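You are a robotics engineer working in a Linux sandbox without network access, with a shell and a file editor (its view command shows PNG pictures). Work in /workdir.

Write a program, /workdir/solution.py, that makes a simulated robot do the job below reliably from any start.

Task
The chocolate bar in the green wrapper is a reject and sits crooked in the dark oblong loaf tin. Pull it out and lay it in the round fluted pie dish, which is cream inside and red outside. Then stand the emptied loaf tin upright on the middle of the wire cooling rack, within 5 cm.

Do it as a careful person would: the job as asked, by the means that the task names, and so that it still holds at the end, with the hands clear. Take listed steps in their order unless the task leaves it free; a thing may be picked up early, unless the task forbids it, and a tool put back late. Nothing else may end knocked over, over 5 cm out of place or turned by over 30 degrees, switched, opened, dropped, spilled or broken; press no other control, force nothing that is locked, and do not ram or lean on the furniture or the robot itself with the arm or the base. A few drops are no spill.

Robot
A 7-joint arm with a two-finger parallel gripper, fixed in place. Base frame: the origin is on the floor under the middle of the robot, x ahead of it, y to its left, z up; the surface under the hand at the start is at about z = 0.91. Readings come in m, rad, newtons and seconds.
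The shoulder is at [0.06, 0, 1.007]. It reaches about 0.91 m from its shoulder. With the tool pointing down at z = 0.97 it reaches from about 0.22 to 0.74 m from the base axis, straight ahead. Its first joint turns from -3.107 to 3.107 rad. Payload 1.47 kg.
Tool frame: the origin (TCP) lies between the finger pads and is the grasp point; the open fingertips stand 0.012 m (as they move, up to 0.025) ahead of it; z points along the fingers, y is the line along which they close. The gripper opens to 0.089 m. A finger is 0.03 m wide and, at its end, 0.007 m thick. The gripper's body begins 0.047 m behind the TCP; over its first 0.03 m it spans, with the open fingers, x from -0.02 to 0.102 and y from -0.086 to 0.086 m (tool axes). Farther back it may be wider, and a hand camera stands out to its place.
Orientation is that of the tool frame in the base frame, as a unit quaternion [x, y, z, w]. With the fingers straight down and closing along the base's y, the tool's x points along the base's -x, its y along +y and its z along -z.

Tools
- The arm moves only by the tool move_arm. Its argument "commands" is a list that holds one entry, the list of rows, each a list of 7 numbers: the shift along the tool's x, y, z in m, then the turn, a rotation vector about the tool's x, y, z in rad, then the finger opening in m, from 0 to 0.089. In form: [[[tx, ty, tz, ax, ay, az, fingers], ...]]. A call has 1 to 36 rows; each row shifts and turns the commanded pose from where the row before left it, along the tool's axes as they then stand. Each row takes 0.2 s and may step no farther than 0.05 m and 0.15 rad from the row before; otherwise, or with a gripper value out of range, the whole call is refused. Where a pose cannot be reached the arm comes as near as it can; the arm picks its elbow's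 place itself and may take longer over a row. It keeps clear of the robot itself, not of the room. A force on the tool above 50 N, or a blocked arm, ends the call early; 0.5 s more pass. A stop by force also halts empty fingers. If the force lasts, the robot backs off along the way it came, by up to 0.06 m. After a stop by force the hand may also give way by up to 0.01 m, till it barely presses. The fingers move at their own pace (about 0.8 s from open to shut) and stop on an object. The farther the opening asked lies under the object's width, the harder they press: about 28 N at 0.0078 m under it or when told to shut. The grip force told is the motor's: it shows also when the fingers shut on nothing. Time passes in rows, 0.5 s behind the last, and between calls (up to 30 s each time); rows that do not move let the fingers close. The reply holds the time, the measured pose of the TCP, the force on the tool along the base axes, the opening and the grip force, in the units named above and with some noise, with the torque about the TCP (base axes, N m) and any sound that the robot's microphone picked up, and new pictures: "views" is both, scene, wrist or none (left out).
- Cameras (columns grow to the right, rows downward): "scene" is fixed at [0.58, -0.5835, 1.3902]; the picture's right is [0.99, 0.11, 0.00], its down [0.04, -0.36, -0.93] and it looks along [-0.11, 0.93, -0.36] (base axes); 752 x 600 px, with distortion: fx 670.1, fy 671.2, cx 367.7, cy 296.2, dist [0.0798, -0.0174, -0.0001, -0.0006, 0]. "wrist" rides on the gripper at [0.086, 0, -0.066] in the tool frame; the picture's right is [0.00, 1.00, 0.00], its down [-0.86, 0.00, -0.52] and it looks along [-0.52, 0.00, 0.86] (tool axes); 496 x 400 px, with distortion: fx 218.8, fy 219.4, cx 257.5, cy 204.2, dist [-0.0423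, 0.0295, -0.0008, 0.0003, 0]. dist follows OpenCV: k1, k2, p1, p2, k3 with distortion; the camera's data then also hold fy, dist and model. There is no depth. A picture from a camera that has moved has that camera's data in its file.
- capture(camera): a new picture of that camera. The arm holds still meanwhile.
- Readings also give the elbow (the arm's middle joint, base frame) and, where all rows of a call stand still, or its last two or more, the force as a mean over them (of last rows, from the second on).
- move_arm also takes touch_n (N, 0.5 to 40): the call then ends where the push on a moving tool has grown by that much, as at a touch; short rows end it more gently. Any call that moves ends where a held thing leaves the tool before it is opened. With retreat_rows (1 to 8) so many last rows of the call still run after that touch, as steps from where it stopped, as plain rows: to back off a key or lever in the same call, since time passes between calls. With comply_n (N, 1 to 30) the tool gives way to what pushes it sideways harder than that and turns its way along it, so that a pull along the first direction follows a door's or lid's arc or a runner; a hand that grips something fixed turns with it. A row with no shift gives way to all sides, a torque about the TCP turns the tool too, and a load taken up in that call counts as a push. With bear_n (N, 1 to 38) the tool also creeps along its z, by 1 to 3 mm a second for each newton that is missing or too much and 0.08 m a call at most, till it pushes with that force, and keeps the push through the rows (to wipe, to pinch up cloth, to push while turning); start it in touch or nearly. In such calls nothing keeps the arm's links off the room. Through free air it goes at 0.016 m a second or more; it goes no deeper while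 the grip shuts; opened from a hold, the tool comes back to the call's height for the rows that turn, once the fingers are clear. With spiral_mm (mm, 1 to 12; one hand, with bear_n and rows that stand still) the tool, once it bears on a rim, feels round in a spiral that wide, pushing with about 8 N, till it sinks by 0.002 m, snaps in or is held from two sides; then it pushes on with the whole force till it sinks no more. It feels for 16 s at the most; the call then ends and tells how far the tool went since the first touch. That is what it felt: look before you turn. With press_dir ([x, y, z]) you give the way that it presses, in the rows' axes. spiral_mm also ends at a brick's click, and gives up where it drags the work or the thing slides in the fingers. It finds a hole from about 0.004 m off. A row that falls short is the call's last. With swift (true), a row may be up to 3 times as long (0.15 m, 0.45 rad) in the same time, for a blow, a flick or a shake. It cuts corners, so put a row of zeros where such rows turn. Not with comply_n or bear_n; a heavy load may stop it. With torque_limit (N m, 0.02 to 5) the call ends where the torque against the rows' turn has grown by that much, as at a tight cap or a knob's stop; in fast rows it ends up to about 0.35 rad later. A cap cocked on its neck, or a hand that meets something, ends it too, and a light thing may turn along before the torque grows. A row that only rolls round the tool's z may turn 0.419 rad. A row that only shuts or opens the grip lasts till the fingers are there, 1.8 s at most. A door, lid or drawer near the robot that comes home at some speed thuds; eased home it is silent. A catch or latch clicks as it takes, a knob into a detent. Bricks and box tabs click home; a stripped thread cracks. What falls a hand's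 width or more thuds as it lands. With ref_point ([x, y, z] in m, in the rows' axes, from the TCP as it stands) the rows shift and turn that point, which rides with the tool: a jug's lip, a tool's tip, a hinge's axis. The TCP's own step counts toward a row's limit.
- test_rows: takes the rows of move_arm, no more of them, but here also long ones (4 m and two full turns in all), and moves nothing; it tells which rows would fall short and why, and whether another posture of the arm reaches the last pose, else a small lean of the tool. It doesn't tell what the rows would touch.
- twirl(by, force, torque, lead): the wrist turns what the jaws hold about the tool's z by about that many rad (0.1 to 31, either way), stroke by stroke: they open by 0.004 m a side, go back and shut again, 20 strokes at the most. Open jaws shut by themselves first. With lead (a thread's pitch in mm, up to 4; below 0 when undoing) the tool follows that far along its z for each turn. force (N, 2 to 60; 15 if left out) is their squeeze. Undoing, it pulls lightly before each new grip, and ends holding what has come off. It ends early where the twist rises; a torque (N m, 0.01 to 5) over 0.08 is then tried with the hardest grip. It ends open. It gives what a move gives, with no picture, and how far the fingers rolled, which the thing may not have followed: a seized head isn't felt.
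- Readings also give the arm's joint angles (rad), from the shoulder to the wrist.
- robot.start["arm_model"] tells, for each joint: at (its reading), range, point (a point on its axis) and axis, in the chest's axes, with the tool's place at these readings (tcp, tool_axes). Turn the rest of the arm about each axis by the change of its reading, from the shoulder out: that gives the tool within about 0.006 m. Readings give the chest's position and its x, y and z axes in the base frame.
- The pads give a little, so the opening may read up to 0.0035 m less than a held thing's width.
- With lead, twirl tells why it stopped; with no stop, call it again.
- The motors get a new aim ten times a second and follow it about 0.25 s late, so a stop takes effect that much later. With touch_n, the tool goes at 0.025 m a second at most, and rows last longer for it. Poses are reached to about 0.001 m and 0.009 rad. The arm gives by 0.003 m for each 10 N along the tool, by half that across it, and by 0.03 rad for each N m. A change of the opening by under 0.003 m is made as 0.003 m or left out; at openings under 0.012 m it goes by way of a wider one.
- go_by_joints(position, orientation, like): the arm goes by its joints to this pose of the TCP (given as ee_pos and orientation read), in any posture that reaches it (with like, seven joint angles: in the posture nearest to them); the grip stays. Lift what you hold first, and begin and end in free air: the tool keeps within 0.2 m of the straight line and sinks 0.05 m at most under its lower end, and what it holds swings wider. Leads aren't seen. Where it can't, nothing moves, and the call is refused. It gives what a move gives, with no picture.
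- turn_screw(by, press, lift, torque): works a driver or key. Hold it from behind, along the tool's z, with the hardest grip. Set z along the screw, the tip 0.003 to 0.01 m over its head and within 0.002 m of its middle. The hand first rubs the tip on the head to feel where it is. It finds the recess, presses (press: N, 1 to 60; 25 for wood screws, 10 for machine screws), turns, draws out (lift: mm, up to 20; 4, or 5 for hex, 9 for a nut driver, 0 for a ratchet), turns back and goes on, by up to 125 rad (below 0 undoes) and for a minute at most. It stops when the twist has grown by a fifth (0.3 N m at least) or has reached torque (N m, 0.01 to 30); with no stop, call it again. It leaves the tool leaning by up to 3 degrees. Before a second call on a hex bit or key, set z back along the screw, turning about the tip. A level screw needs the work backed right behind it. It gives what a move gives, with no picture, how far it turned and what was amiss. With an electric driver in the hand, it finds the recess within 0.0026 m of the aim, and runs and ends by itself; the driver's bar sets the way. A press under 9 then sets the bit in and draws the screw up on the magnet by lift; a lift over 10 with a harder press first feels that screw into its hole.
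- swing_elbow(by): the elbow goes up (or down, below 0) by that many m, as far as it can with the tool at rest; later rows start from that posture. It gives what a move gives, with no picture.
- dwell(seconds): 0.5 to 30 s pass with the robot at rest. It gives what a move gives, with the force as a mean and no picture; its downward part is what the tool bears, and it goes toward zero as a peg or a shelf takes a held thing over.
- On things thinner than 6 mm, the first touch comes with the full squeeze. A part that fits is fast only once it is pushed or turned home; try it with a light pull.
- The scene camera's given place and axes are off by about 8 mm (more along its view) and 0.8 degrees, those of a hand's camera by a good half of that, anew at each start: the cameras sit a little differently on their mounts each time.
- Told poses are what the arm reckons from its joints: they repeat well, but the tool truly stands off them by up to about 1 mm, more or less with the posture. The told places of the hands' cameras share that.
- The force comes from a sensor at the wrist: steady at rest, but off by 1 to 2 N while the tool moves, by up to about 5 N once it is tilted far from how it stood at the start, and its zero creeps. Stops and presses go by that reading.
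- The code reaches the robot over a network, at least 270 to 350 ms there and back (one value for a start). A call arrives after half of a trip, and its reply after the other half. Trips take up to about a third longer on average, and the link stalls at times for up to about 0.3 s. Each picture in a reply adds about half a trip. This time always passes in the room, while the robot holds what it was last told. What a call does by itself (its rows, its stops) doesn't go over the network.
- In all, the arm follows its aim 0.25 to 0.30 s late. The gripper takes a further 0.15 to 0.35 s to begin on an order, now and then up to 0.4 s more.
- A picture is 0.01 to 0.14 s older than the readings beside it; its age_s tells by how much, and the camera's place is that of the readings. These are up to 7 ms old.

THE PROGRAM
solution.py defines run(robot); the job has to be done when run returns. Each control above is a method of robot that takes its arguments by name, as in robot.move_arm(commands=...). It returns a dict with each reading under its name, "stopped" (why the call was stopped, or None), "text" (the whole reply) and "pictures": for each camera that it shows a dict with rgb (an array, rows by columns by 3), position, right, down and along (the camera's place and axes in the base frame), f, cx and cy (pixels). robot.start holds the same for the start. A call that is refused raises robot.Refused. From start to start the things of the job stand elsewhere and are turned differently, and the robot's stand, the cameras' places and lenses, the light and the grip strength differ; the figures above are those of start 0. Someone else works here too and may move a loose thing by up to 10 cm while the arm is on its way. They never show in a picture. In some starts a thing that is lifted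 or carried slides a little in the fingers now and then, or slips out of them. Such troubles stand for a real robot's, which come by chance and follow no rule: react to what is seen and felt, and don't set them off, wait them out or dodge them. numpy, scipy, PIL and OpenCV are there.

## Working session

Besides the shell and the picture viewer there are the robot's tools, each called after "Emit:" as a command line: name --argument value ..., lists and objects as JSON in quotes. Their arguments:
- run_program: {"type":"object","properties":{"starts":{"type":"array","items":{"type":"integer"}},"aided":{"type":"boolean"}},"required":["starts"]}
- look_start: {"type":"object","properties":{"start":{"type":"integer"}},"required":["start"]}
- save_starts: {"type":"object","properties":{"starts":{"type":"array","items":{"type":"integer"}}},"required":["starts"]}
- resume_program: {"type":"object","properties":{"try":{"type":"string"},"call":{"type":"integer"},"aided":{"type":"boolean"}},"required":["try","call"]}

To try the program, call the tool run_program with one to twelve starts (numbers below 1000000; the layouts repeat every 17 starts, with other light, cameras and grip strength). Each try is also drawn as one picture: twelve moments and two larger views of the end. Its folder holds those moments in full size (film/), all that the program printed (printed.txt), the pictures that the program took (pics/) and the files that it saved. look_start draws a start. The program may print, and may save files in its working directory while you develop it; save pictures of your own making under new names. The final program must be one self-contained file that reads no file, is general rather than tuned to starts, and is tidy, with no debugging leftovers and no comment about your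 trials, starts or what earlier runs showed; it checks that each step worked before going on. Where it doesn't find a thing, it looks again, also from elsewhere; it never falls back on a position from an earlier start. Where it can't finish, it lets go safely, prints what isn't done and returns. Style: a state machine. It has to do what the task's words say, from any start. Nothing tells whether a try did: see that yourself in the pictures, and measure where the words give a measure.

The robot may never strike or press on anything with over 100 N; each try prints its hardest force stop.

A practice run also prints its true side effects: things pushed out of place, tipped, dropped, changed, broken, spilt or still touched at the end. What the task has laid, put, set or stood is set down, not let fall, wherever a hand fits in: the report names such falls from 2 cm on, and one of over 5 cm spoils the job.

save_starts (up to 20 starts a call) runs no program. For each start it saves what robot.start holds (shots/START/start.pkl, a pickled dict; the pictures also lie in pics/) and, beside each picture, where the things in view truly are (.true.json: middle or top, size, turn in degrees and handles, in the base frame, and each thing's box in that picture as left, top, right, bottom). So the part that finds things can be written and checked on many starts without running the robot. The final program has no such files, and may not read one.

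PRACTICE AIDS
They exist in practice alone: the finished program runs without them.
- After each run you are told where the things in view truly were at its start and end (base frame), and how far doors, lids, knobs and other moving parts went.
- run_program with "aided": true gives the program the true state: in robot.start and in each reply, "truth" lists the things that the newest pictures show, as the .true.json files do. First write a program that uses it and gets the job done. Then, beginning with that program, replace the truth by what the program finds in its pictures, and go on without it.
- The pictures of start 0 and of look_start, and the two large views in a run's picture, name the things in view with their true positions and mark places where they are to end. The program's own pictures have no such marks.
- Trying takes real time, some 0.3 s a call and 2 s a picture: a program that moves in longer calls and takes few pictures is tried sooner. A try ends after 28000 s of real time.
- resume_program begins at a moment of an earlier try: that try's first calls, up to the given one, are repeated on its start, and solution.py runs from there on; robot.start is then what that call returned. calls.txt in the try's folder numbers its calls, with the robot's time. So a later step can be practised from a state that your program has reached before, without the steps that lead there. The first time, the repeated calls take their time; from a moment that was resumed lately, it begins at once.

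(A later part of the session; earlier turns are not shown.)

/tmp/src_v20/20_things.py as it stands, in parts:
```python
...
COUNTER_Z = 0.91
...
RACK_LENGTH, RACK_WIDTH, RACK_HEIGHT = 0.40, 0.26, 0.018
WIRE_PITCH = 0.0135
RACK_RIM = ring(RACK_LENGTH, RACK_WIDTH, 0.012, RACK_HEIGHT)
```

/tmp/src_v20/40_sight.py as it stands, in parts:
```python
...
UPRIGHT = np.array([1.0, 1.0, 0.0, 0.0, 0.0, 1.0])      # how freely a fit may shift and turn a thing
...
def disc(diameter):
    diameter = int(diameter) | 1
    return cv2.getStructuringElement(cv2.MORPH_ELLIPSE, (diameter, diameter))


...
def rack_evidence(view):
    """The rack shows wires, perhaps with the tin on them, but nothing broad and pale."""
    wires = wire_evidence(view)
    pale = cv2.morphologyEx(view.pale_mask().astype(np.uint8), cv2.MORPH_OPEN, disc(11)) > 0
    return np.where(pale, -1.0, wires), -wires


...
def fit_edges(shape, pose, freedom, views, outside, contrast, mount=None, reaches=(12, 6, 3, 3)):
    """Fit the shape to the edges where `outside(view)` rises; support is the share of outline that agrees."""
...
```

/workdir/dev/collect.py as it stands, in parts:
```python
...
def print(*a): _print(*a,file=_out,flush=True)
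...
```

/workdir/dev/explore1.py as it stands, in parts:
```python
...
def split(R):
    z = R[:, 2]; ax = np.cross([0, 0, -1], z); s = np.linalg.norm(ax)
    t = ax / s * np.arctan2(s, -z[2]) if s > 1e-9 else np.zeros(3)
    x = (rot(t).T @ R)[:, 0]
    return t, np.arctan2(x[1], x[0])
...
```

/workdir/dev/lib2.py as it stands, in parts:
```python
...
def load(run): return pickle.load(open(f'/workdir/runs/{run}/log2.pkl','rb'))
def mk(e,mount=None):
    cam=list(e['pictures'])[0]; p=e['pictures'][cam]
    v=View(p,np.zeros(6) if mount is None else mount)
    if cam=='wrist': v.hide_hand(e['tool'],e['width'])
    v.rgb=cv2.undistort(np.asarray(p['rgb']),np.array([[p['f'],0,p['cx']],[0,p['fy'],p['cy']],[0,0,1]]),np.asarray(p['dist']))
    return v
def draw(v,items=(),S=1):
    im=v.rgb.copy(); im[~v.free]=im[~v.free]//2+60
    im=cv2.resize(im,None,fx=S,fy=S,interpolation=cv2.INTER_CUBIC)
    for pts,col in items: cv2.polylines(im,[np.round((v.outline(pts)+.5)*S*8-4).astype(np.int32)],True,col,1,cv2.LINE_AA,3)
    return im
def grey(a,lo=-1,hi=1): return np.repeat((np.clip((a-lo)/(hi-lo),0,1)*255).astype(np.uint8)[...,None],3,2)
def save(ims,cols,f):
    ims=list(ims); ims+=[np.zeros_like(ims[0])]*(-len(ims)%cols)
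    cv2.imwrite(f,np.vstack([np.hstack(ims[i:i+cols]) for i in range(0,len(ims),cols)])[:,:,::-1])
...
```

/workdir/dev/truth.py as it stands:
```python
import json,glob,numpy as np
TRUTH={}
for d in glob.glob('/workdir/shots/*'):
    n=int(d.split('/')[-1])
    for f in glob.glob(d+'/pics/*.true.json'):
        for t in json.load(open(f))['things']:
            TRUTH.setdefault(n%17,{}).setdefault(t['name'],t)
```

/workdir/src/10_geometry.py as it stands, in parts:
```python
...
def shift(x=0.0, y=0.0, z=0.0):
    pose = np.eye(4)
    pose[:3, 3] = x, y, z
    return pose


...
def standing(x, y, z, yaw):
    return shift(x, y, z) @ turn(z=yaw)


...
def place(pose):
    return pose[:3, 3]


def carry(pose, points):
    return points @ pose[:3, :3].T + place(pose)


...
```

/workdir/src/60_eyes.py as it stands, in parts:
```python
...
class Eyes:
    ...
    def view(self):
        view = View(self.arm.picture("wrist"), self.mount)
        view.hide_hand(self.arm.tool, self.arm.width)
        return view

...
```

Emit:
run_program --starts '[171,172,174,178,179,182,184,192]'

```text
start 171: the program ran to its end; ended at 497 s after 259 calls; force stops 0; side effects: none; picture: runs/022_start171/film.png
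truly, at the start (base frame, m): chocolate bar middle [0.591, 0.525, 0.919], turned -137.0 degrees; pie dish top [0.678, 0.216, 0.917], turned -176.0 degrees; loaf tin middle [0.37, 0.056, 0.945], turned -97.0 degrees; rack top [0.575, -0.308, 0.928], turned -89.0 degrees; cooker oven dial middle [0.298, 0.442, 0.857], turned to 0.0 degrees (shut 0.0, open 260.0); pie dish middle [0.678, 0.216, 0.932], turned -176.0 degrees; cooker front right knob middle [0.298, 0.573, 0.857], turned to 180.0 degrees (shut 180.0, open 0.0); cooker-side drawer middle [0.455, 0.18, 0.771], slid to 0.0 (shut 0.0, open 0.38)
truly, at the end (base frame, m): chocolate bar middle [0.681, 0.217, 0.924], turned -161.0 degrees; pie dish top [0.678, 0.216, 0.917], turned -176.0 degrees; loaf tin middle [0.574, -0.336, 0.963], turned 90.0 degrees; pie dish middle [0.678, 0.216, 0.932], turned -176.0 degrees; cooker-side drawer middle [0.455, 0.18, 0.771], slid to 0.0 (shut 0.0, open 0.38)
truly, parts that move: cooker oven dial turns from 0 (shut) to 260 (open) degrees: 0 at the start, 0 to 0 on the way, 0 at the end; cooker front right knob turns from 180 (shut) to 0 (open) degrees: 180 at the start, 180 to 180 on the way, 180 at the end; cooker-side drawer slides from 0 (shut) to 380 (open) mm: 0 at the start, 0 to 0 on the way, 0 at the end; corner drawer slides from 0 (shut) to 380 (open) mm: 0 at the start, 0 to 0 on the way, 0 at the end; cooker back right knob turns from 180 (shut) to 0 (open) degrees: 180 at the start, 180 to 180 on the way, 180 at the end; cooker back left knob turns from 180 (shut) to 0 (open) degrees: 180 at the start, 180 to 180 on the way, 180 at the end; microwave timer dial turns from 0 (shut) to 270 (open) degrees: 0 at the start, 0 to 0 on the way, 0 at the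 end; microwave power dial turns from -60 (shut) to 60 (open) degrees: 60 at the start, 60 to 60 on the way, 60 at the end
STRESS lose cooling rack
STRESS bar [-0.0249  0.0722  0.    ]
The bar isn't where it was; looking again.
STRESS pie dish [-0.0341 -0.0889  0.    ]
The bar slipped out of the fingers; looking for it.
The bar slipped out of the fingers; looking for it.
There is no room or reach to grip the bar.
The tin doesn't hang by its middle; setting it down.
The tin slipped out of the fingers; looking for it.
STRESS cooling rack [ 0.0024 -0.0734  0.    ]
Done: the bar lies in the dish and the tin stands on the middle of the rack.

start 172: the program ran to its end; ended at 293 s after 165 calls; force stops 0; side effects: none; picture: runs/022_start172/film.png
truly, at the start (base frame, m): chocolate bar middle [0.352, 0.568, 0.964], turned -132.0 degrees; pie dish top [0.081, 0.528, 0.917], turned 46.0 degrees; loaf tin middle [0.367, 0.584, 0.945], turned -42.0 degrees; rack top [0.635, 0.236, 0.928], turned 134.0 degrees; pie dish middle [0.081, 0.528, 0.933], turned 46.0 degrees
truly, at the end (base frame, m): chocolate bar middle [0.082, 0.526, 0.924], turned -138.0 degrees; pie dish top [0.081, 0.528, 0.917], turned 46.0 degrees; loaf tin middle [0.635, 0.236, 0.963], turned -45.0 degrees; pie dish middle [0.082, 0.528, 0.933], turned 46.0 degrees; cooker-side drawer middle [0.195, 0.52, 0.771], slid to 0.0 (shut 0.0, open 0.38); cooker oven dial middle [-0.102, 0.594, 0.857], turned to 0.0 degrees (shut 0.0, open 260.0)
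truly, parts that move: cooker-side drawer slides from 0 (shut) to 380 (open) mm: 0 at the start, 0 to 0 on the way, 0 at the end; cooker oven dial turns from 0 (shut) to 260 (open) degrees: 0 at the start, 0 to 0 on the way, 0 at the end; corner drawer slides from 0 (shut) to 380 (open) mm: 0 at the start, 0 to 0 on the way, 0 at the end; cooker front right knob turns from 180 (shut) to 0 (open) degrees: 180 at the start, 180 to 180 on the way, 180 at the end; microwave timer dial turns from 0 (shut) to 270 (open) degrees: 0 at the start, 0 to 0 on the way, 0 at the end; microwave power dial turns from -60 (shut) to 60 (open) degrees: 60 at the start, 60 to 60 on the way, 60 at the end
STRESS lose None
STRESS bar [-0.0278  0.0255  0.    ]
The bar isn't where it was; looking again.
STRESS pie dish [ 0.0241 -0.0431  0.    ]
The dish isn't seen under the bar; looking for it.
STRESS cooling rack [0.0114 0.0341 0.    ]
Done: the bar lies in the dish and the tin stands on the middle of the rack.

start 174: the program ran to its end; ended at 319 s after 180 calls; force stops 0; side effects: none; picture: runs/022_start174/film.png
truly, at the start (base frame, m): chocolate bar middle [0.45, 0.234, 0.964], turned -54.0 degrees; pie dish top [0.23, 0.593, 0.917], turned 146.0 degrees; loaf tin middle [0.438, 0.251, 0.945], turned 36.0 degrees; rack top [0.776, 0.105, 0.928], turned -39.0 degrees
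truly, at the end (base frame, m): chocolate bar middle [0.231, 0.593, 0.924], turned -31.0 degrees; pie dish top [0.23, 0.593, 0.917], turned 146.0 degrees; loaf tin middle [0.774, 0.11, 0.963], turned -38.0 degrees; pie dish middle [0.23, 0.593, 0.932], turned 146.0 degrees; cooker-side drawer middle [0.23, 0.485, 0.771], slid to 0.0 (shut 0.0, open 0.38)
truly, parts that move: corner drawer slides from 0 (shut) to 380 (open) mm: 0 at the start, 0 to 0 on the way, 0 at the end; cooker oven dial turns from 0 (shut) to 260 (open) degrees: 0 at the start, 0 to 0 on the way, 0 at the end; cooker-side drawer slides from 0 (shut) to 380 (open) mm: 0 at the start, 0 to 0 on the way, 0 at the end; cooker front right knob turns from 180 (shut) to 0 (open) degrees: 180 at the start, 180 to 180 on the way, 180 at the end; microwave power dial turns from -60 (shut) to 60 (open) degrees: 60 at the start, 60 to 60 on the way, 60 at the end; microwave timer dial turns from 0 (shut) to 270 (open) degrees: 0 at the start, 0 to 0 on the way, 0 at the end; microwave door turns from 0 (shut) to 92 (open) degrees: 0 at the start, 0 to 0 on the way, 0 at the end
STRESS lose cooling rack
STRESS bar [0.0531 0.0396 0.    ]
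The bar isn't where it was; looking again.
STRESS pie dish [-0.0361  0.0205  0.    ]
The dish isn't seen under the bar; looking for it.
STRESS cooling rack [-0.0354 -0.0733  0.    ]
Done: the bar lies in the dish and the tin stands on the middle of the rack.

start 178: the program ran to its end; ended at 297 s after 165 calls; force stops 0; side effects: none; picture: runs/022_start178/film.png
truly, at the start (base frame, m): chocolate bar middle [0.465, -0.022, 0.964], turned -90.0 degrees; pie dish top [0.51, 0.258, 0.917], turned 0.0 degrees; loaf tin middle [0.467, 0.0, 0.945], turned 0.0 degrees; rack top [0.429, -0.239, 0.928], turned -1.0 degrees; cooling rack middle [0.429, -0.239, 0.919], turned -1.0 degrees
truly, at the end (base frame, m): chocolate bar middle [0.511, 0.257, 0.924], turned -74.0 degrees; pie dish top [0.51, 0.258, 0.917], turned 0.0 degrees; loaf tin middle [0.445, -0.24, 0.963], turned -2.0 degrees; pie dish middle [0.51, 0.258, 0.932], turned 0.0 degrees; cooker oven dial middle [0.298, 0.442, 0.857], turned to 0.0 degrees (shut 0.0, open 260.0); cooker-side drawer middle [0.455, 0.18, 0.771], slid to 0.0 (shut 0.0, open 0.38); cooker front right knob middle [0.298, 0.573, 0.857], turned to 180.0 degrees (shut 180.0, open 0.0)
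truly, parts that move: cooker-side drawer slides from 0 (shut) to 380 (open) mm: 0 at the start, 0 to 0 on the way, 0 at the end; cooker oven dial turns from 0 (shut) to 260 (open) degrees: 0 at the start, 0 to 0 on the way, 0 at the end; cooker front right knob turns from 180 (shut) to 0 (open) degrees: 180 at the start, 180 to 180 on the way, 180 at the end; microwave timer dial turns from 0 (shut) to 270 (open) degrees: 0 at the start, 0 to 0 on the way, 0 at the end; microwave power dial turns from -60 (shut) to 60 (open) degrees: 60 at the start, 60 to 60 on the way, 60 at the end
STRESS lose None
STRESS bar [ 0.0496 -0.0447  0.    ]
The bar isn't where it was; looking again.
STRESS pie dish [0.0446 0.0115 0.    ]
The bar slipped out of the fingers; looking for it.
STRESS cooling rack [ 0.0589 -0.0028  0.    ]
Done: the bar lies in the dish and the tin stands on the middle of the rack.

start 179: the program ran to its end; ended at 350 s after 190 calls; force stops 0; side effects: none; picture: runs/022_start179/film.png
truly, at the start (base frame, m): chocolate bar middle [0.34, 0.381, 0.964], turned -45.0 degrees; pie dish top [0.248, 0.644, 0.917], turned 50.0 degrees; loaf tin middle [0.325, 0.396, 0.945], turned 45.0 degrees; rack top [0.573, 0.233, 0.928], turned -45.0 degrees; pie dish middle [0.248, 0.644, 0.932], turned 50.0 degrees
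truly, at the end (base frame, m): chocolate bar middle [0.248, 0.645, 0.924], turned -106.0 degrees; pie dish top [0.248, 0.644, 0.917], turned 50.0 degrees; loaf tin middle [0.566, 0.24, 0.963], turned -45.0 degrees; pie dish middle [0.248, 0.644, 0.932], turned 50.0 degrees; cooker-side drawer middle [0.195, 0.52, 0.771], slid to 0.0 (shut 0.0, open 0.38); cooling rack middle [0.573, 0.233, 0.919], turned -45.0 degrees
truly, parts that move: microwave power dial turns from -60 (shut) to 60 (open) degrees: 60 at the start, 60 to 60 on the way, 60 at the end; corner drawer slides from 0 (shut) to 380 (open) mm: 0 at the start, 0 to 0 on the way, 0 at the end; microwave timer dial turns from 0 (shut) to 270 (open) degrees: 0 at the start, 0 to 0 on the way, 0 at the end; scoop sweeper turns from -4 (shut) to 156 (open) degrees: -0.1 at the start, -0.1 to -0.1 on the way, -0.1 at the end; cooker-side drawer slides from 0 (shut) to 380 (open) mm: 0 at the start, 0 to 0 on the way, 0 at the end; cooker oven dial turns from 0 (shut) to 260 (open) degrees: 0 at the start, 0 to 0 on the way, 0 at the end
STRESS lose loaf tin
STRESS bar [-0.0322  0.0568  0.    ]
The bar isn't where it was; looking again.
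STRESS pie dish [0.0334 0.0939 0.    ]
The dish isn't seen under the bar; looking for it.
The dish can't be seen past the bar; laying it down to look again.
STRESS cooling rack [0.0064 0.0446 0.    ]
Done: the bar lies in the dish and the tin stands on the middle of the rack.

start 182: the program ran to its end; ended at 297 s after 166 calls; force stops 0; side effects: none; picture: runs/022_start182/film.png
truly, at the start (base frame, m): chocolate bar middle [0.317, 0.412, 0.964], turned 145.0 degrees; pie dish top [0.188, 0.586, 0.917], turned -130.0 degrees; loaf tin middle [0.334, 0.4, 0.945], turned -125.0 degrees; rack top [0.62, 0.226, 0.928], turned -47.0 degrees; pie dish middle [0.188, 0.586, 0.932], turned -130.0 degrees
truly, at the end (base frame, m): chocolate bar middle [0.188, 0.584, 0.924], turned -178.0 degrees; pie dish top [0.188, 0.586, 0.917], turned -130.0 degrees; loaf tin middle [0.623, 0.226, 0.963], turned 134.0 degrees; rack top [0.62, 0.226, 0.928], turned -47.0 degrees; pie dish middle [0.188, 0.586, 0.932], turned -130.0 degrees
truly, parts that move: cooker-side drawer slides from 0 (shut) to 380 (open) mm: 0 at the start, 0 to 0 on the way, 0 at the end; cooker oven dial turns from 0 (shut) to 260 (open) degrees: 0 at the start, 0 to 0 on the way, 0 at the end; cooker front right knob turns from 180 (shut) to 0 (open) degrees: 180 at the start, 180 to 180 on the way, 180 at the end; microwave timer dial turns from 0 (shut) to 270 (open) degrees: 0 at the start, 0 to 0 on the way, 0 at the end
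STRESS lose loaf tin
STRESS bar [0.0232 0.0513 0.    ]
The bar isn't where it was; looking again.
STRESS pie dish [-0.0567  0.0223  0.    ]
The dish isn't seen under the bar; looking for it.
STRESS cooling rack [-0.0101 -0.0691  0.    ]
Done: the bar lies in the dish and the tin stands on the middle of the rack.

start 184: the program ran to its end; ended at 377 s after 208 calls; force stops 0; side effects: none; picture: runs/022_start184/film.png
truly, at the start (base frame, m): chocolate bar middle [0.305, 0.416, 0.964], turned -45.0 degrees; pie dish top [0.174, 0.646, 0.917], turned -132.0 degrees; loaf tin middle [0.29, 0.431, 0.945], turned 45.0 degrees; rack top [0.486, 0.271, 0.928], turned 51.0 degrees; pie dish middle [0.174, 0.646, 0.932], turned -132.0 degrees; cooling rack middle [0.486, 0.271, 0.919], turned 51.0 degrees
truly, at the end (base frame, m): chocolate bar middle [0.173, 0.646, 0.924], turned -70.0 degrees; pie dish top [0.174, 0.646, 0.917], turned -132.0 degrees; loaf tin middle [0.486, 0.275, 0.963], turned 54.0 degrees; rack top [0.486, 0.271, 0.928], turned 51.0 degrees; pie dish middle [0.174, 0.646, 0.932], turned -132.0 degrees; cooling rack middle [0.486, 0.271, 0.919], turned 51.0 degrees
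truly, parts that move: corner drawer slides from 0 (shut) to 380 (open) mm: 0 at the start, 0 to 0 on the way, 0 at the end; cooker oven dial turns from 0 (shut) to 260 (open) degrees: 0 at the start, 0 to 0 on the way, 0 at the end; microwave door turns from 0 (shut) to 92 (open) degrees: 0 at the start, 0 to 0 on the way, 0 at the end
STRESS lose pie dish
STRESS bar [0.0776 0.0443 0.    ]
The bar isn't where it was; looking again.
STRESS pie dish [0.0525 0.0353 0.    ]
The dish isn't seen under the bar; looking for it.
The dish can't be seen past the bar; laying it down to look again.
The tin isn't where it was; looking again.
STRESS cooling rack [ 0.0969 -0.0233  0.    ]
Done: the bar lies in the dish and the tin stands on the middle of the rack.

start 192: the program ran to its end; ended at 324 s after 175 calls; force stops 0; side effects: none; picture: runs/022_start192/film.png
truly, at the start (base frame, m): chocolate bar middle [0.452, -0.411, 0.964], turned -135.0 degrees; pie dish top [0.608, -0.185, 0.917], turned -122.0 degrees; loaf tin middle [0.467, -0.396, 0.945], turned -45.0 degrees; pie dish middle [0.608, -0.185, 0.932], turned -122.0 degrees
truly, at the end (base frame, m): chocolate bar middle [0.606, -0.186, 0.924], turned -124.0 degrees; pie dish top [0.608, -0.185, 0.917], turned -122.0 degrees; loaf tin middle [0.256, -0.561, 0.963], turned -45.0 degrees; pie dish middle [0.608, -0.185, 0.932], turned -122.0 degrees; cooker oven dial middle [0.665, 0.031, 0.857], turned to 0.0 degrees (shut 0.0, open 260.0); cooker-side drawer middle [0.591, -0.266, 0.771], slid to 0.0 (shut 0.0, open 0.38); cooker front right knob middle [0.758, 0.124, 0.857], turned to 180.0 degrees (shut 180.0, open 0.0)
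truly, parts that move: cooker-side drawer slides from 0 (shut) to 380 (open) mm: 0 at the start, 0 to 0 on the way, 0 at the end; cooker oven dial turns from 0 (shut) to 260 (open) degrees: 0 at the start, 0 to 0 on the way, 0 at the end; cooker back right knob turns from 180 (shut) to 0 (open) degrees: 180 at the start, 180 to 180 on the way, 180 at the end; cooker front right knob turns from 180 (shut) to 0 (open) degrees: 180 at the start, 180 to 180 on the way, 180 at the end
STRESS lose pie dish
STRESS bar [-0.0544  0.0425  0.    ]
The bar isn't where it was; looking again.
STRESS pie dish [-0.0107  0.0781  0.    ]
The dish isn't seen under the bar; looking for it.
STRESS cooling rack [-0.0449 -0.0008  0.    ]
Done: the bar lies in the dish and the tin stands on the middle of the rack.
```

```bash
cd /workdir && for r in runs/022_start171 runs/022_start178; do echo "#### $r"; awk '/^== /{p=($2=="CARRY_BAR"||$2=="LAY_BAR"||$2=="SEEK_DISH"||$2=="TAKE_BAR"||$2=="LIFT_TIN"||$2=="SET_TIN")} p' $r/out.txt | grep -v "travel\|open 0" | sed -E 's/j\[[^]]*\]//' | cut -c1-190; done
```

```text
#### runs/022_start171
== TAKE_BAR
    bar_grip (array([ 0.    ,  0.    , -0.0205,  0.    ,  0.5236,  0.    ]), 0.089)
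  go True [0.513  0.5484 1.0664] [ 0. -1. -0. -1.  2. -0.]  t49.8  F[0.7, -0.7, 0.0] w0.0888 
  go True [0.5404 0.5745 1.0022] [-0. -0.  0. -1. -4.  1.]  t52.0  F[0.7, -1.0, -0.3] w0.0888 
  pic 12 wrist
    fit_bar 0.26 (0.5435 0.5848 0.9206 h41.5 t8.7) 
    fit_bar 0.26 (0.5415 0.5837 0.9181 h41.7 t0.0) 
  go True [0.5065 0.5442 1.0798] [ 0.  1. -0.  0.  0.  0.]  t57.0  F[0.9, -0.8, -0.4] w0.0888 
== TAKE_BAR
    bar_grip (array([ 0.    ,  0.    , -0.0194,  0.    ,  0.3491, -0.    ]), 0.089)
  go True [0.5546 0.4904 1.0771] [-0. -1.  0.  0. -6.  1.]  t95.7  F[0.6, -0.7, 0.3] w0.0888 
  go True [0.5721 0.5092 1.0058] [ 0.  1. -0.  0.  1.  1.]  t98.0  F[0.6, -1.0, 0.0] w0.0888 
  pic 19 wrist
    fit_bar 0.93 (0.5918 0.5261 0.9134 h43.1 t3.1) 
    fit_bar 0.94 (0.5909 0.5254 0.9135 h43.1 t0.0) 
  go True [0.5787 0.5132 0.9825] [ 0. -1. -0.  1.  1. -1.]  t101.0  F[0.6, -0.8, -0.3] w0.0888 
  go True [0.5874 0.5217 0.9506] [-0. -0.  1.  1.  1. -1.] 4 t103.5  F[0.6, -0.4, -0.5] w0.0888 
  go False [0.5928 0.5273 0.9289] [-0.  0.  5.  1.  4. -2.] 4 t107.9  F[0.3, -1.4, 0.2] w0.0888 stopped in row 18: the force on the tool changed by as much 
  go True [0.5912 0.5263 0.9341] [-0.  0. -0.  1. -2.  1.]  t110.1  F[0.4, -0.7, -0.1] w0.0888 
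STRESS pie dish [-0.0341 -0.0889  0.    ]
== CARRY_BAR
  go False [0.5918 0.5259 0.9862] [ 3. -0. -8.  1. -4.  0.]  t114.9  F[0.2, -0.9, 0.1] w0.0612 stopped in row 8: the held thing left the tool; the commande
  go True [0.5687 0.5047 1.071 ] [ 1.  0.  0.  1. -2.  0.]  t120.6  F[0.2, -0.9, -0.2] w0.0888 
== TAKE_BAR
    bar_grip (array([ 0.    ,  0.    , -0.0194,  0.    ,  0.3491, -0.    ]), 0.089)
  go True [0.5558 0.4906 1.0762] [ 0. -1. -1. -6. -5.  1.]  t151.8  F[1.0, -0.9, -0.4] w0.0888 
  go True [0.5743 0.509  1.0063] [-1.  0. -0.  2.  0.  4.]  t154.1  F[0.5, -1.1, -0.2] w0.0888 
  pic 26 wrist
    fit_bar 0.92 (0.5933 0.5256 0.9138 h42.7 t2.6) 
    fit_bar 0.91 (0.5924 0.5248 0.9140 h42.7 t0.0) 
  go True [0.5798 0.5126 0.9832] [ 0. -0.  0. -2. -2. -6.]  t157.1  F[0.9, -1.2, -0.2] w0.0888 
  go True [0.5884 0.5212 0.9495] [ 0.  0. -0.  1.  2.  6.] 4 t159.6  F[0.5, -1.2, -0.1] w0.0888 
  go False [0.5949 0.5269 0.9291] [-1. -0.  5.  0.  2. -1.] 4 t164.0  F[0.4, -1.2, 0.6] w0.0888 stopped in row 18: the force on the tool changed by as much 
  go True [0.5939 0.5262 0.9336] [-0.  0. -1.  2.  1.  0.]  t166.2  F[0.4, -1.2, 0.2] w0.0888 
== CARRY_BAR
  go True [0.5936 0.5251 0.9949] [ 1. -1.  1. -0. -0. -0.]  t171.2  F[0.6, -1.1, -1.8] w0.0756 
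  go False [0.6317 0.393  0.9954] [-50. 175. -17. -79.  -5. 217.]  t173.9  F[0.4, -1.3, -0.2] w0.0252 stopped in row 8: the held thing left the tool; the commande
  go True [0.6059 0.3767 1.08  ] [-0.  0. -0. -0.  0.  0.]  t179.4  F[0.1, -1.3, -0.4] w0.0888 
== TAKE_BAR
    bar_grip None
== TAKE_BAR
    bar_grip (array([ 0.    ,  0.    , -0.0176,  0.    ,  0.1745,  0.    ]), 0.089)
  go False [0.5874 0.414  1.1204] [ 11.  -4.   2.   3.  -7. -10.]  t220.0  F[0.3, -1.0, -0.2] w0.0888 
  go True [0.5938 0.4235 1.082 ] [ 1. -0.  0.  1. -3. -2.]  t222.2  F[0.9, -1.0, -0.4] w0.0888 
  go True [0.6053 0.4322 1.0079] [-1. -0. -0. -0.  1. -1.]  t224.5  F[0.7, -0.9, -0.3] w0.0888 
  pic 37 wrist
    fit_bar 0.91 (0.6143 0.4392 0.9147 h37.6 t9.9) 
    fit_bar 0.93 (0.6147 0.4387 0.9137 h37.6 t0.0) 
  go True [0.6073 0.4335 0.9835] [ 0.  0.  0.  0.  1. -4.]  t227.6  F[0.9, -0.9, -0.1] w0.0888 
  go True [0.6131 0.4369 0.9483] [-0. -0. -1. -1.  1.  4.] 4 t230.1  F[0.8, -0.8, -0.1] w0.0888 
  go False [0.6161 0.4394 0.9268] [-0. -0.  5. -1.  3.  4.] 4 t234.4  F[0.5, -1.0, 0.6] w0.0888 stopped in row 18: the force on the tool changed by as much 
  go True [0.6153 0.4391 0.9328] [-0.  0.  0.  1. -2.  0.]  t236.7  F[0.8, -0.6, -0.4] w0.0888 
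== CARRY_BAR
  go True [0.6152 0.439  0.9935] [ 0.  0. -0. -0.  0.  0.]  t241.8  F[0.6, -1.0, -1.7] w0.0756 
  go True [0.6798 0.2168 0.9938] [-0. -0. -0.  1. -1.  0.]  t245.7  F[0.7, -0.7, -1.3] w0.0756 
  pic 38 wrist
    fit_bar 0.79 (0.6782 0.2164 0.9597 h19.3 t8.6) 
    fit_dish 0.63 (0.6762 0.2154 0.9100 h0.0 t0.0) 
    share 0.005
== LAY_BAR
  go False [0.6802 0.2169 0.9414] [-5. -0. 25. -0.  0. -0.] 4 t251.0  F[0.4, -1.1, 0.8] w0.0756 stopped in row 20: the force on the tool changed by as much 
  go True [0.665  0.2112 1.0301] [ 1. -0.  0.  0. -2.  0.]  t255.8  F[0.6, -0.8, 0.0] w0.0888 
== LIFT_TIN
  go True [0.4264 0.0506 1.0375] [-1. -0.  1. -3.  0.  1.]  t326.5  F[1.1, -0.8, 2.2] w0.0092 
== SET_TIN
  go False [0.4279 0.0504 1.0358] [ 0. 30. 74. -4.  2.  1.] 7 t329.6  F[0.4, 0.6, -0.9] w0.0 stopped in row 3: the force on the tool changed by as much a
  go True [0.4633 0.0464 1.1202] [-0. -0.  1.  0.  0. -0.]  t334.5  F[0.4, -0.2, 0.0] w0.0444 
== LIFT_TIN
  go True [0.4221 0.0529 1.0369] [-1. -0.  2. -4. -1.  0.]  t362.5  F[0.9, -0.2, -4.0] w0.0099 
STRESS cooling rack [ 0.0024 -0.0734  0.    ]
== SET_TIN
  go False [ 0.5211 -0.381   0.9834] [  0.  10.  26.   5.  -2. -11.] 7 t420.6  F[0.2, -0.8, -2.5] w0.0099 stopped in row 20: the force on the tool changed by as much 
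  go True [ 0.4864 -0.3827  1.0669] [-0. -0.  1. -1. -1.  0.]  t425.5  F[0.9, -1.5, -0.5] w0.0444 
== LIFT_TIN
  go True [ 0.5207 -0.3807  1.036 ] [-1. -0. -0.  1.  2. -2.]  t458.5  F[0.5, -1.7, -4.0] w0.0099 
== SET_TIN
  go False [ 0.518  -0.3361  0.9843] [  0. -10.  26.  -0.   5.   2.] 7 t473.2  F[0.7, -1.6, -2.2] w0.0099 stopped in row 20: the force on the tool changed by as much 
  go True [ 0.4832 -0.3362  1.0676] [-0.  0.  1.  0. -0.  0.]  t478.2  F[0.4, -2.0, 0.0] w0.0456 
#### runs/022_start178
== TAKE_BAR
    bar_grip (array([ 0.    ,  0.    , -0.0022, -0.    ,  0.    , -3.1416]), 0.089)
  go True [0.5168 0.0195 1.0882] [ 0. -0. -0.  1. -1.  2.]  t48.2  F[-0.3, -0.2, 0.0] w0.0887 
  go True [ 0.5168 -0.0226  1.0257] [ 0.  1. -1. -5. -2. -3.]  t50.4  F[-0.1, 0.1, 0.0] w0.0887 
  pic 13 wrist
    fit_bar 0.89 (0.4650 -0.0209 0.9629 h90.0 t34.4) 
  go True [0.5179 0.0286 1.101 ] [ 0.  0.  1.  0. -0. -0.]  t55.1  F[0.0, 0.2, -0.1] w0.0887 
== TAKE_BAR
    bar_grip (array([ 0.    ,  0.    , -0.0022, -0.    ,  0.    , -3.1416]), 0.089)
  go True [0.465  0.0649 1.0893] [ 1.  0. -0.  1.  6.  3.]  t81.4  F[0.0, -0.2, -0.2] w0.0887 
  go True [0.4653 0.0223 1.0284] [-1.  0.  1. -8. -5. -1.]  t83.6  F[0.2, 0.1, -0.3] w0.0887 
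  pic 20 wrist
    fit_bar 0.88 (0.4648 -0.0205 0.9633 h89.9 t34.3) 
  go True [0.4648 0.0088 1.0063] [-0. -0. -0. -3.  6.  6.]  t86.4  F[-0.2, 0.0, -0.2] w0.0887 
  go True [ 0.4646 -0.0189  0.9652] [ 0. -0.  0.  4. -5. -1.] 4 t89.4  F[-0.3, -0.1, -0.2] w0.0887 
STRESS pie dish [0.0446 0.0115 0.    ]
== CARRY_BAR
  go False [ 0.4644 -0.0188  1.017 ] [ 21.   0. -31.   5.  -0.   4.]  t94.1  F[0.0, -0.4, -0.8] w0.0508 stopped in row 7: the held thing left the tool; the commande
  go True [0.4658 0.0323 1.0916] [ 0.  0.  0. -2.  1.  2.]  t99.5  F[0.1, -0.1, -0.4] w0.0887 
== TAKE_BAR
    bar_grip (array([ 0.    ,  0.    , -0.0022, -0.    ,  0.    , -3.1416]), 0.089)
  go True [0.4659 0.0646 1.0884] [ 1. -0. -0.  3. -3. -1.]  t122.1  F[0.0, -0.3, -0.1] w0.0887 
  go True [0.4655 0.0226 1.0269] [ 0.  0.  0. -6.  5.  3.]  t124.3  F[-0.2, 0.0, -0.1] w0.0887 
  pic 26 wrist
    fit_bar 0.89 (0.4644 -0.0208 0.9634 h90.0 t34.1) 
  go True [0.4661 0.0087 1.0072] [-0.  0.  1. -1. -0. -7.]  t127.0  F[-0.6, 0.1, -0.1] w0.0887 
  go True [ 0.4637 -0.0197  0.9642] [ 0. -1. -1.  4. -0.  6.] 4 t130.1  F[0.0, -0.3, -0.1] w0.0887 
== CARRY_BAR
  go True [ 0.4636 -0.0197  1.0533] [-0. -0. -0. -0. -0.  1.]  t136.0  F[0.0, -0.1, -1.1] w0.0757 
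  go True [0.5101 0.2586 0.988 ] [-0.  1.  0.  0.  4. -1.]  t140.4  F[-0.1, 0.0, -1.0] w0.0757 
  pic 27 wrist
    fit_bar 0.71 (0.5110 0.2580 0.9739 h104.8 t7.1) 
    fit_dish 0.54 (0.5100 0.2529 0.9100 h0.0 t0.0) 
    share 0.002
== LAY_BAR
  go False [0.5101 0.258  0.9342] [-1. -0. 32. -1. -2. -0.] 4 t145.7  F[-0.1, 0.1, 0.2] w0.0757 stopped in row 20: the force on the tool changed by as much 
  go True [0.5102 0.2578 1.0246] [-0. -0.  0. -0. -0. -0.]  t150.3  F[-0.2, 0.1, 0.0] w0.0887 
== LIFT_TIN
  go True [ 0.4671 -0.0558  1.0357] [-1. -0. -0. -0. -2.  2.]  t192.9  F[0.4, 0.5, -3.4] w0.0099 
STRESS cooling rack [ 0.0589 -0.0028  0.    ]
== SET_TIN
  go False [ 0.4915 -0.2986  0.9837] [-0. 11. 25. -2.  0.  2.] 7 t225.4  F[-0.3, 0.9, -1.6] w0.0099 stopped in row 21: the force on the tool changed by as much 
  go True [ 0.4904 -0.3338  1.0661] [-0. -0. -0.  0. -0. -0.]  t230.4  F[-0.1, 0.6, 0.4] w0.0444 
== LIFT_TIN
  go True [ 0.4957 -0.1858  1.0364] [-0.  0. -0.  4. -0. -0.]  t259.5  F[-0.1, -0.1, -4.0] w0.0099 
== SET_TIN
  go False [ 0.4468 -0.1829  0.9843] [ 0. -9. 26.  0.  2.  0.] 7 t273.9  F[-0.1, 0.1, -2.3] w0.0099 stopped in row 20: the force on the tool changed by as much 
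  go True [ 0.4484 -0.1483  1.0679] [-0. -0.  1. -0.  0.  0.]  t278.6  F[-0.1, -0.2, 0.0] w0.0455 
```

View /workdir/runs/022_start171/film.png

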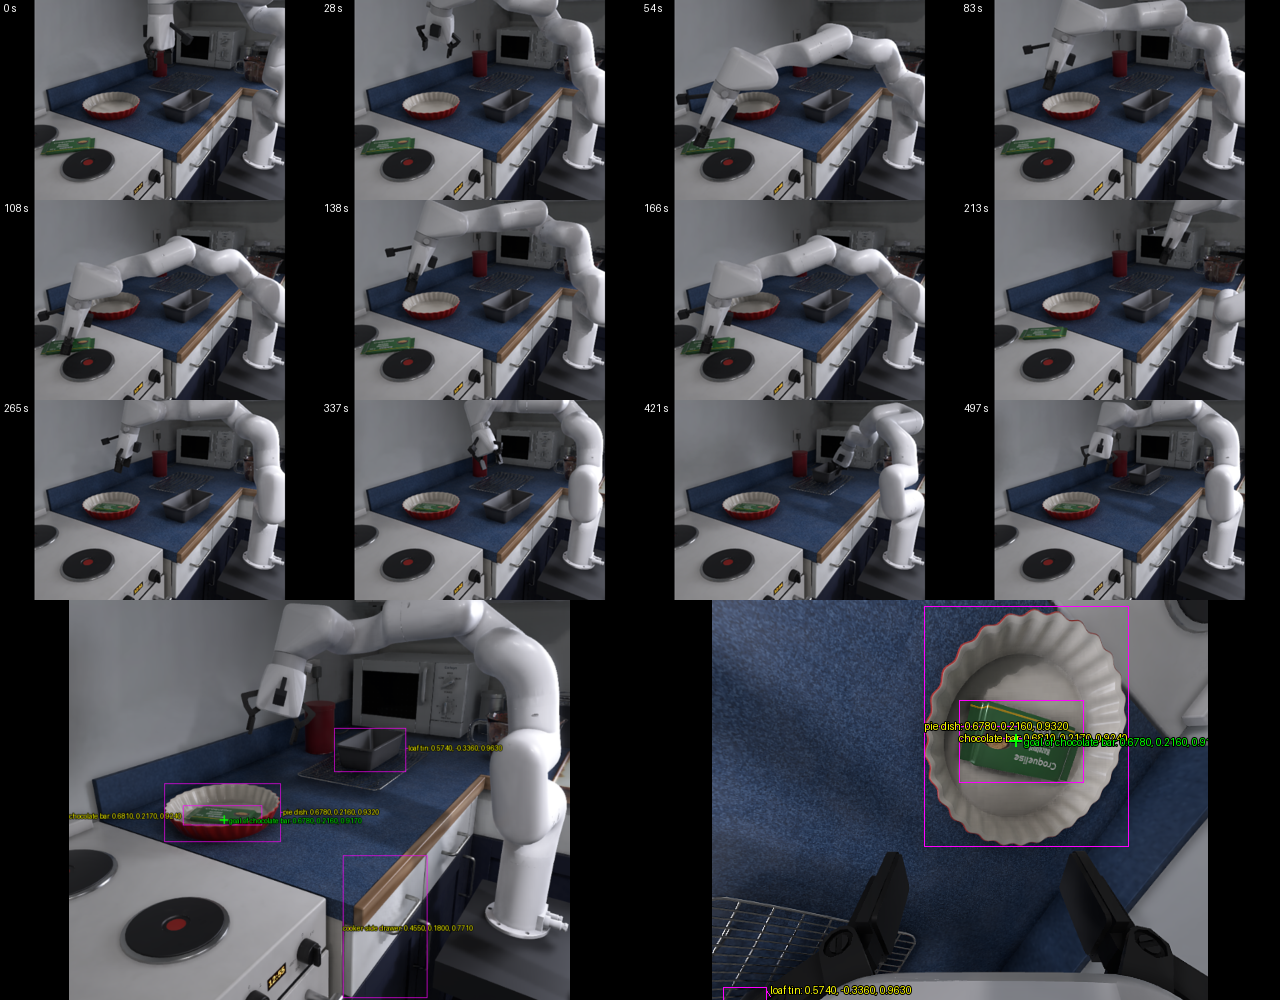

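```bash
cd /workdir && cat > dev/a_rack.py <<'EOF'
exec(open('/workdir/dev/lib2.py').read())
exec(open('/workdir/dev/truth.py').read())
import re
for f in sorted(glob.glob('/workdir/runs/*/out.txt')):
    run=f.split('/')[-2]
    if int(run[:3])<15: continue
    n=int(run.split('start')[1]); T=TRUTH[n%17]['rack']; t=np.array(T.get('top') or T.get('middle'))[:2]
    txt=open(f).read(); out=[]
    for m in re.finditer(r'== INSPECT_TIN\n((?:(?!==).)*)',txt,re.S):
        s=re.findall(r'search cooling rack \d+ (\S+) \((\S+) (\S+)',m.group(1))
        if s: out.append('%s:%2.0f'%(s[-1][0],1e3*np.linalg.norm(np.array(s[-1][1:],float)-t)))
    if out: print(run,n%17,' '.join(out))
EOF
python3 dev/a_rack.py; awk '/^== /{p=($2=="INSPECT_TIN")} p' runs/022_start171/out.txt | grep "==\|search cool\|pic" | tail -22
```

```text
015_start171 1 0.22:534 0.30:534
015_start179 9 0.75: 3 0.52: 3 0.51: 3
015_start180 10 0.67: 3 0.41: 3 0.39: 4
015_start181 11 0.67: 6 0.31: 7 0.37: 2
015_start182 12 0.22:620 0.77: 4
015_start183 13 0.67: 5 0.48: 5 0.38: 3
015_start184 14 0.48: 1 0.40: 4 0.38: 1
015_start192 5 0.68: 8 0.33: 3 0.36: 4
017_start171 1 0.36: 7 0.34:42 0.32:17 0.43: 2 0.44: 2
017_start182 12 0.55: 1 0.52: 6 0.44: 1
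017_start185 15 0.80: 2 0.46: 7 0.53: 2
017_start186 16 0.54: 3 0.70: 2 0.45: 2 0.45: 7 0.36:12 0.37: 3
017_start187 0 0.79: 7 0.58: 3 0.43: 2
018_start183 13 0.67: 5 0.46: 2
021_start204 0 0.79: 6 0.52: 6
021_start205 1 0.78: 3 0.85: 3 0.55: 3
021_start210 6 0.73: 4 0.73: 4 0.53: 4
021_start213 9 0.78: 3 0.54: 3
021_start214 10 0.79: 3 0.44: 3
021_start215 11 0.67: 3 0.58: 2 0.35: 2
022_start171 1 0.60: 3 0.63: 3 0.35:27 0.32: 2
022_start172 2 0.77: 4 0.57: 1 0.47: 1
022_start174 4 0.82: 5 0.51: 5 0.58: 6
022_start178 8 0.64: 6 0.37:16 0.37: 7
022_start179 9 0.79: 3 0.49:10 0.54: 3
022_start182 12 0.55: 1 0.50: 1 0.42: 1
022_start184 14 0.50: 4 0.54: 4 0.40: 4 0.37: 6
022_start192 5 0.63:39 0.35: 4 0.36: 4
   search cooling rack 1 0.15 (0.3400 0.0100 0.9100 h59.0 t0.0)
  pic 45 wrist
  pic 46 wrist
  pic 47 wrist
  pic 48 wrist
  pic 49 wrist
   search cooling rack 5 0.52 (0.5700 -0.3100 0.9100 h92.0 t0.0)
  pic 50 wrist
   search cooling rack 1 0.60 (0.5750 -0.3050 0.9100 h92.0 t0.0)
  pic 51 wrist
== INSPECT_TIN
  pic 54 wrist
   search cooling rack 1 0.63 (0.5750 -0.3050 0.9100 h92.0 t0.0)
  pic 55 wrist
== INSPECT_TIN
  pic 69 wrist
   search cooling rack 1 0.35 (0.5750 -0.3350 0.9100 h90.0 t0.0)
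  pic 70 wrist
== INSPECT_TIN
  pic 75 wrist
   search cooling rack 1 0.32 (0.5750 -0.3100 0.9100 h90.0 t0.0)
  pic 76 wrist
```

```bash
cd /workdir && cat > dev/a_rack2.py <<'EOF'
exec(open('/workdir/dev/lib2.py').read())
exec(open('/workdir/dev/truth.py').read())
import re
ims=[]
for run in ['022_start192','022_start171','017_start171','022_start178']:
    n=int(run.split('start')[1]); T=TRUTH[n%17]['rack']; t=np.array(T.get('top') or T.get('middle'))[:2]
    txt=open(f'runs/{run}/out.txt').read(); L=load(run)
    for m in re.finditer(r'== INSPECT_TIN\n((?:(?!==).)*)',txt,re.S):
        s=re.findall(r'pic (\d+) wrist\n   search cooling rack 1 (\S+) \((\S+) (\S+) \S+ h(\S+)',m.group(1))
        if not s: continue
        i,sc,x,y,h=s[-1]; p=standing(float(x),float(y),COUNTER_Z,np.radians(float(h)))
        if np.linalg.norm(place(p)[:2]-t)>0.015:
            print(run,s)
            v=mk(L['log'][int(i)],L['mount']); tr=standing(*t,COUNTER_Z,np.radians(T['turn'] if 'turn' in T else float(h)))
            a,b=rack_evidence(v)
            ims+=[draw(v,[(carry(p,RACK_RIM),(255,0,0)),(carry(tr,RACK_RIM),(255,255,0))]),grey(a*v.free),grey(v.blueness,-.6,.6)]
save(ims[:12],3,'/tmp/v1.png')
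EOF
python3 dev/a_rack2.py
```

```text
022_start192 [('38', '0.63', '0.2800', '-0.5850', '135.0')]
022_start171 [('69', '0.35', '0.5750', '-0.3350', '90.0')]
017_start171 [('55', '0.34', '0.5750', '-0.3500', '90.0')]
017_start171 [('61', '0.32', '0.5750', '-0.3250', '92.0')]
022_start178 [('42', '0.37', '0.4450', '-0.2400', '-2.0')]
```

View /tmp/v1.png

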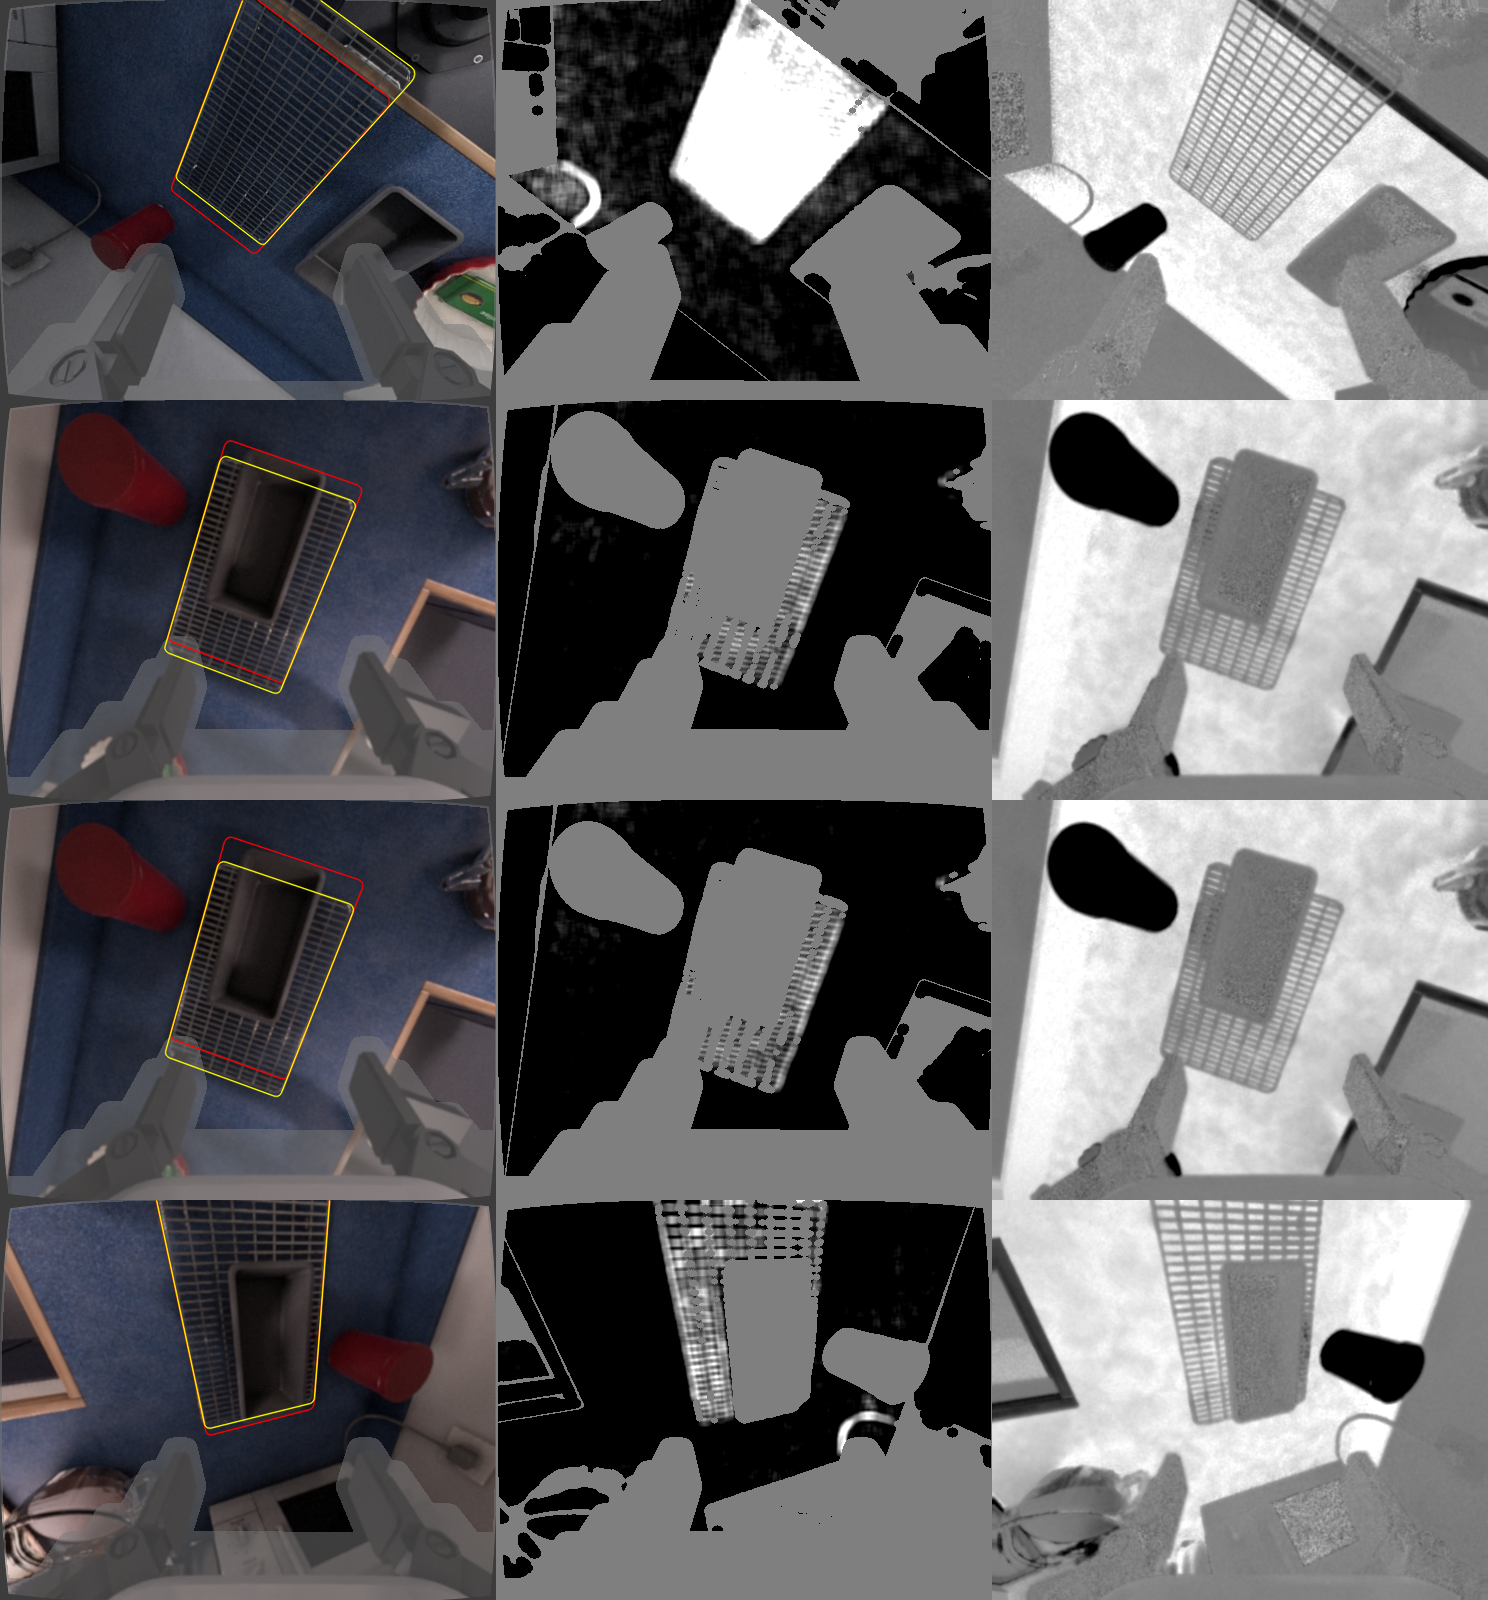

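```bash
cd /workdir && cat > dev/a_rack3.py <<'EOF'
exec(open('/workdir/dev/lib2.py').read())
exec(open('/workdir/dev/truth.py').read())
import re
from multiprocessing import Pool
def fit_rack(pose, views, k=1.6, contrast=0.1, reaches=(20,10,5,3)):
    def solid(view):
        pitch = WIRE_PITCH * view.focal[0] / max(place(view.pose)[2] - COUNTER_Z - RACK_HEIGHT, 0.1)
        return cv2.morphologyEx(np.clip(view.blueness, 0, 0.45), cv2.MORPH_OPEN, disc(k * pitch))
    return fit_edges(RACK_RIM, pose, UPRIGHT, views, solid, contrast, reaches=reaches)
def one(f):
    run=f.split('/')[-2]
    n=int(run.split('start')[1]); T=TRUTH[n%17]['rack']; t=np.array(T.get('top') or T.get('middle'))[:2]
    txt=open(f).read(); L=load(run); out=[]
    for m in re.finditer(r'== INSPECT_TIN\n((?:(?!==).)*)',txt,re.S):
        s=re.findall(r'pic (\d+) wrist\n   search cooling rack 1 (\S+) \((\S+) (\S+) \S+ h(\S+)',m.group(1))
        if not s: continue
        i,sc,x,y,h=s[-1]; p=standing(float(x),float(y),COUNTER_Z,np.radians(float(h)))
        e=lambda q:1e3*np.linalg.norm(place(q)[:2]-t)
        if e(p)>100: continue
        v=mk(L['log'][int(i)],L['mount'])
        f1=fit_rack(p,[v]); f2=fit_rack(p,[v],contrast=0.07,reaches=(24,12,6,3))
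        worst=[max(e(fit_rack(p@shift(dx,dy),[v],contrast=c,reaches=r).pose) for dx,dy in [(.02,0),(-.02,0),(0,.02),(0,-.02)]) for c,r in [(0.1,(20,10,5,3)),(0.07,(24,12,6,3))]]
        out.append((run,n%17,float(sc),e(p),e(f1.pose),f1.support,e(f2.pose),f2.support,*worst))
    return out
fs=[f for f in sorted(glob.glob('/workdir/runs/*/out.txt')) if int(f.split('/')[-2][:3])>=9]
with Pool(6) as p: R=sum(p.map(one,fs),[])
for r in R:
    if max(r[3],r[4],r[6],r[8],r[9])>9 or min(r[5],r[7])<0.5: print('%s %2d sc %.2f coarse %2.0f | %2.0f %.2f | %2.0f %.2f | %2.0f %2.0f'%r)
A=np.array([r[2:] for r in R]); print(len(A),'\n',np.percentile(A,[0,5,50,95,100],axis=0).round(2))
EOF
OMP_NUM_THREADS=1 python3 dev/a_rack3.py
```

```text
009_start168 15 sc 0.74 coarse  9 |  1 0.87 |  1 0.88 |  1  1
017_start171  1 sc 0.34 coarse 42 | 39 0.69 |  2 0.86 | 39 39
017_start171  1 sc 0.32 coarse 17 | 12 0.87 | 12 0.87 | 12 12
017_start186 16 sc 0.36 coarse 12 |  0 0.79 |  0 0.80 | 23  0
022_start171  1 sc 0.35 coarse 27 |  2 0.85 |  2 0.85 | 29 29
022_start178  8 sc 0.37 coarse 16 | 15 0.65 | 15 0.65 | 15 15
022_start179  9 sc 0.49 coarse 10 |  1 1.00 |  1 1.00 |  1  1
022_start192  5 sc 0.63 coarse 39 |  4 0.75 |  4 0.76 |  4  4
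135 
 [[ 0.31  1.    0.12  0.52  0.13  0.53  0.12  0.13]
 [ 0.35  1.    0.3   0.66  0.3   0.66  0.32  0.31]
 [ 0.55  3.61  1.56  0.96  1.56  0.96  1.57  1.56]
 [ 0.79  9.45  3.44  0.99  3.39  0.99  3.71  3.54]
 [ 0.85 42.   38.64  1.   15.15  1.   38.65 38.63]]
```

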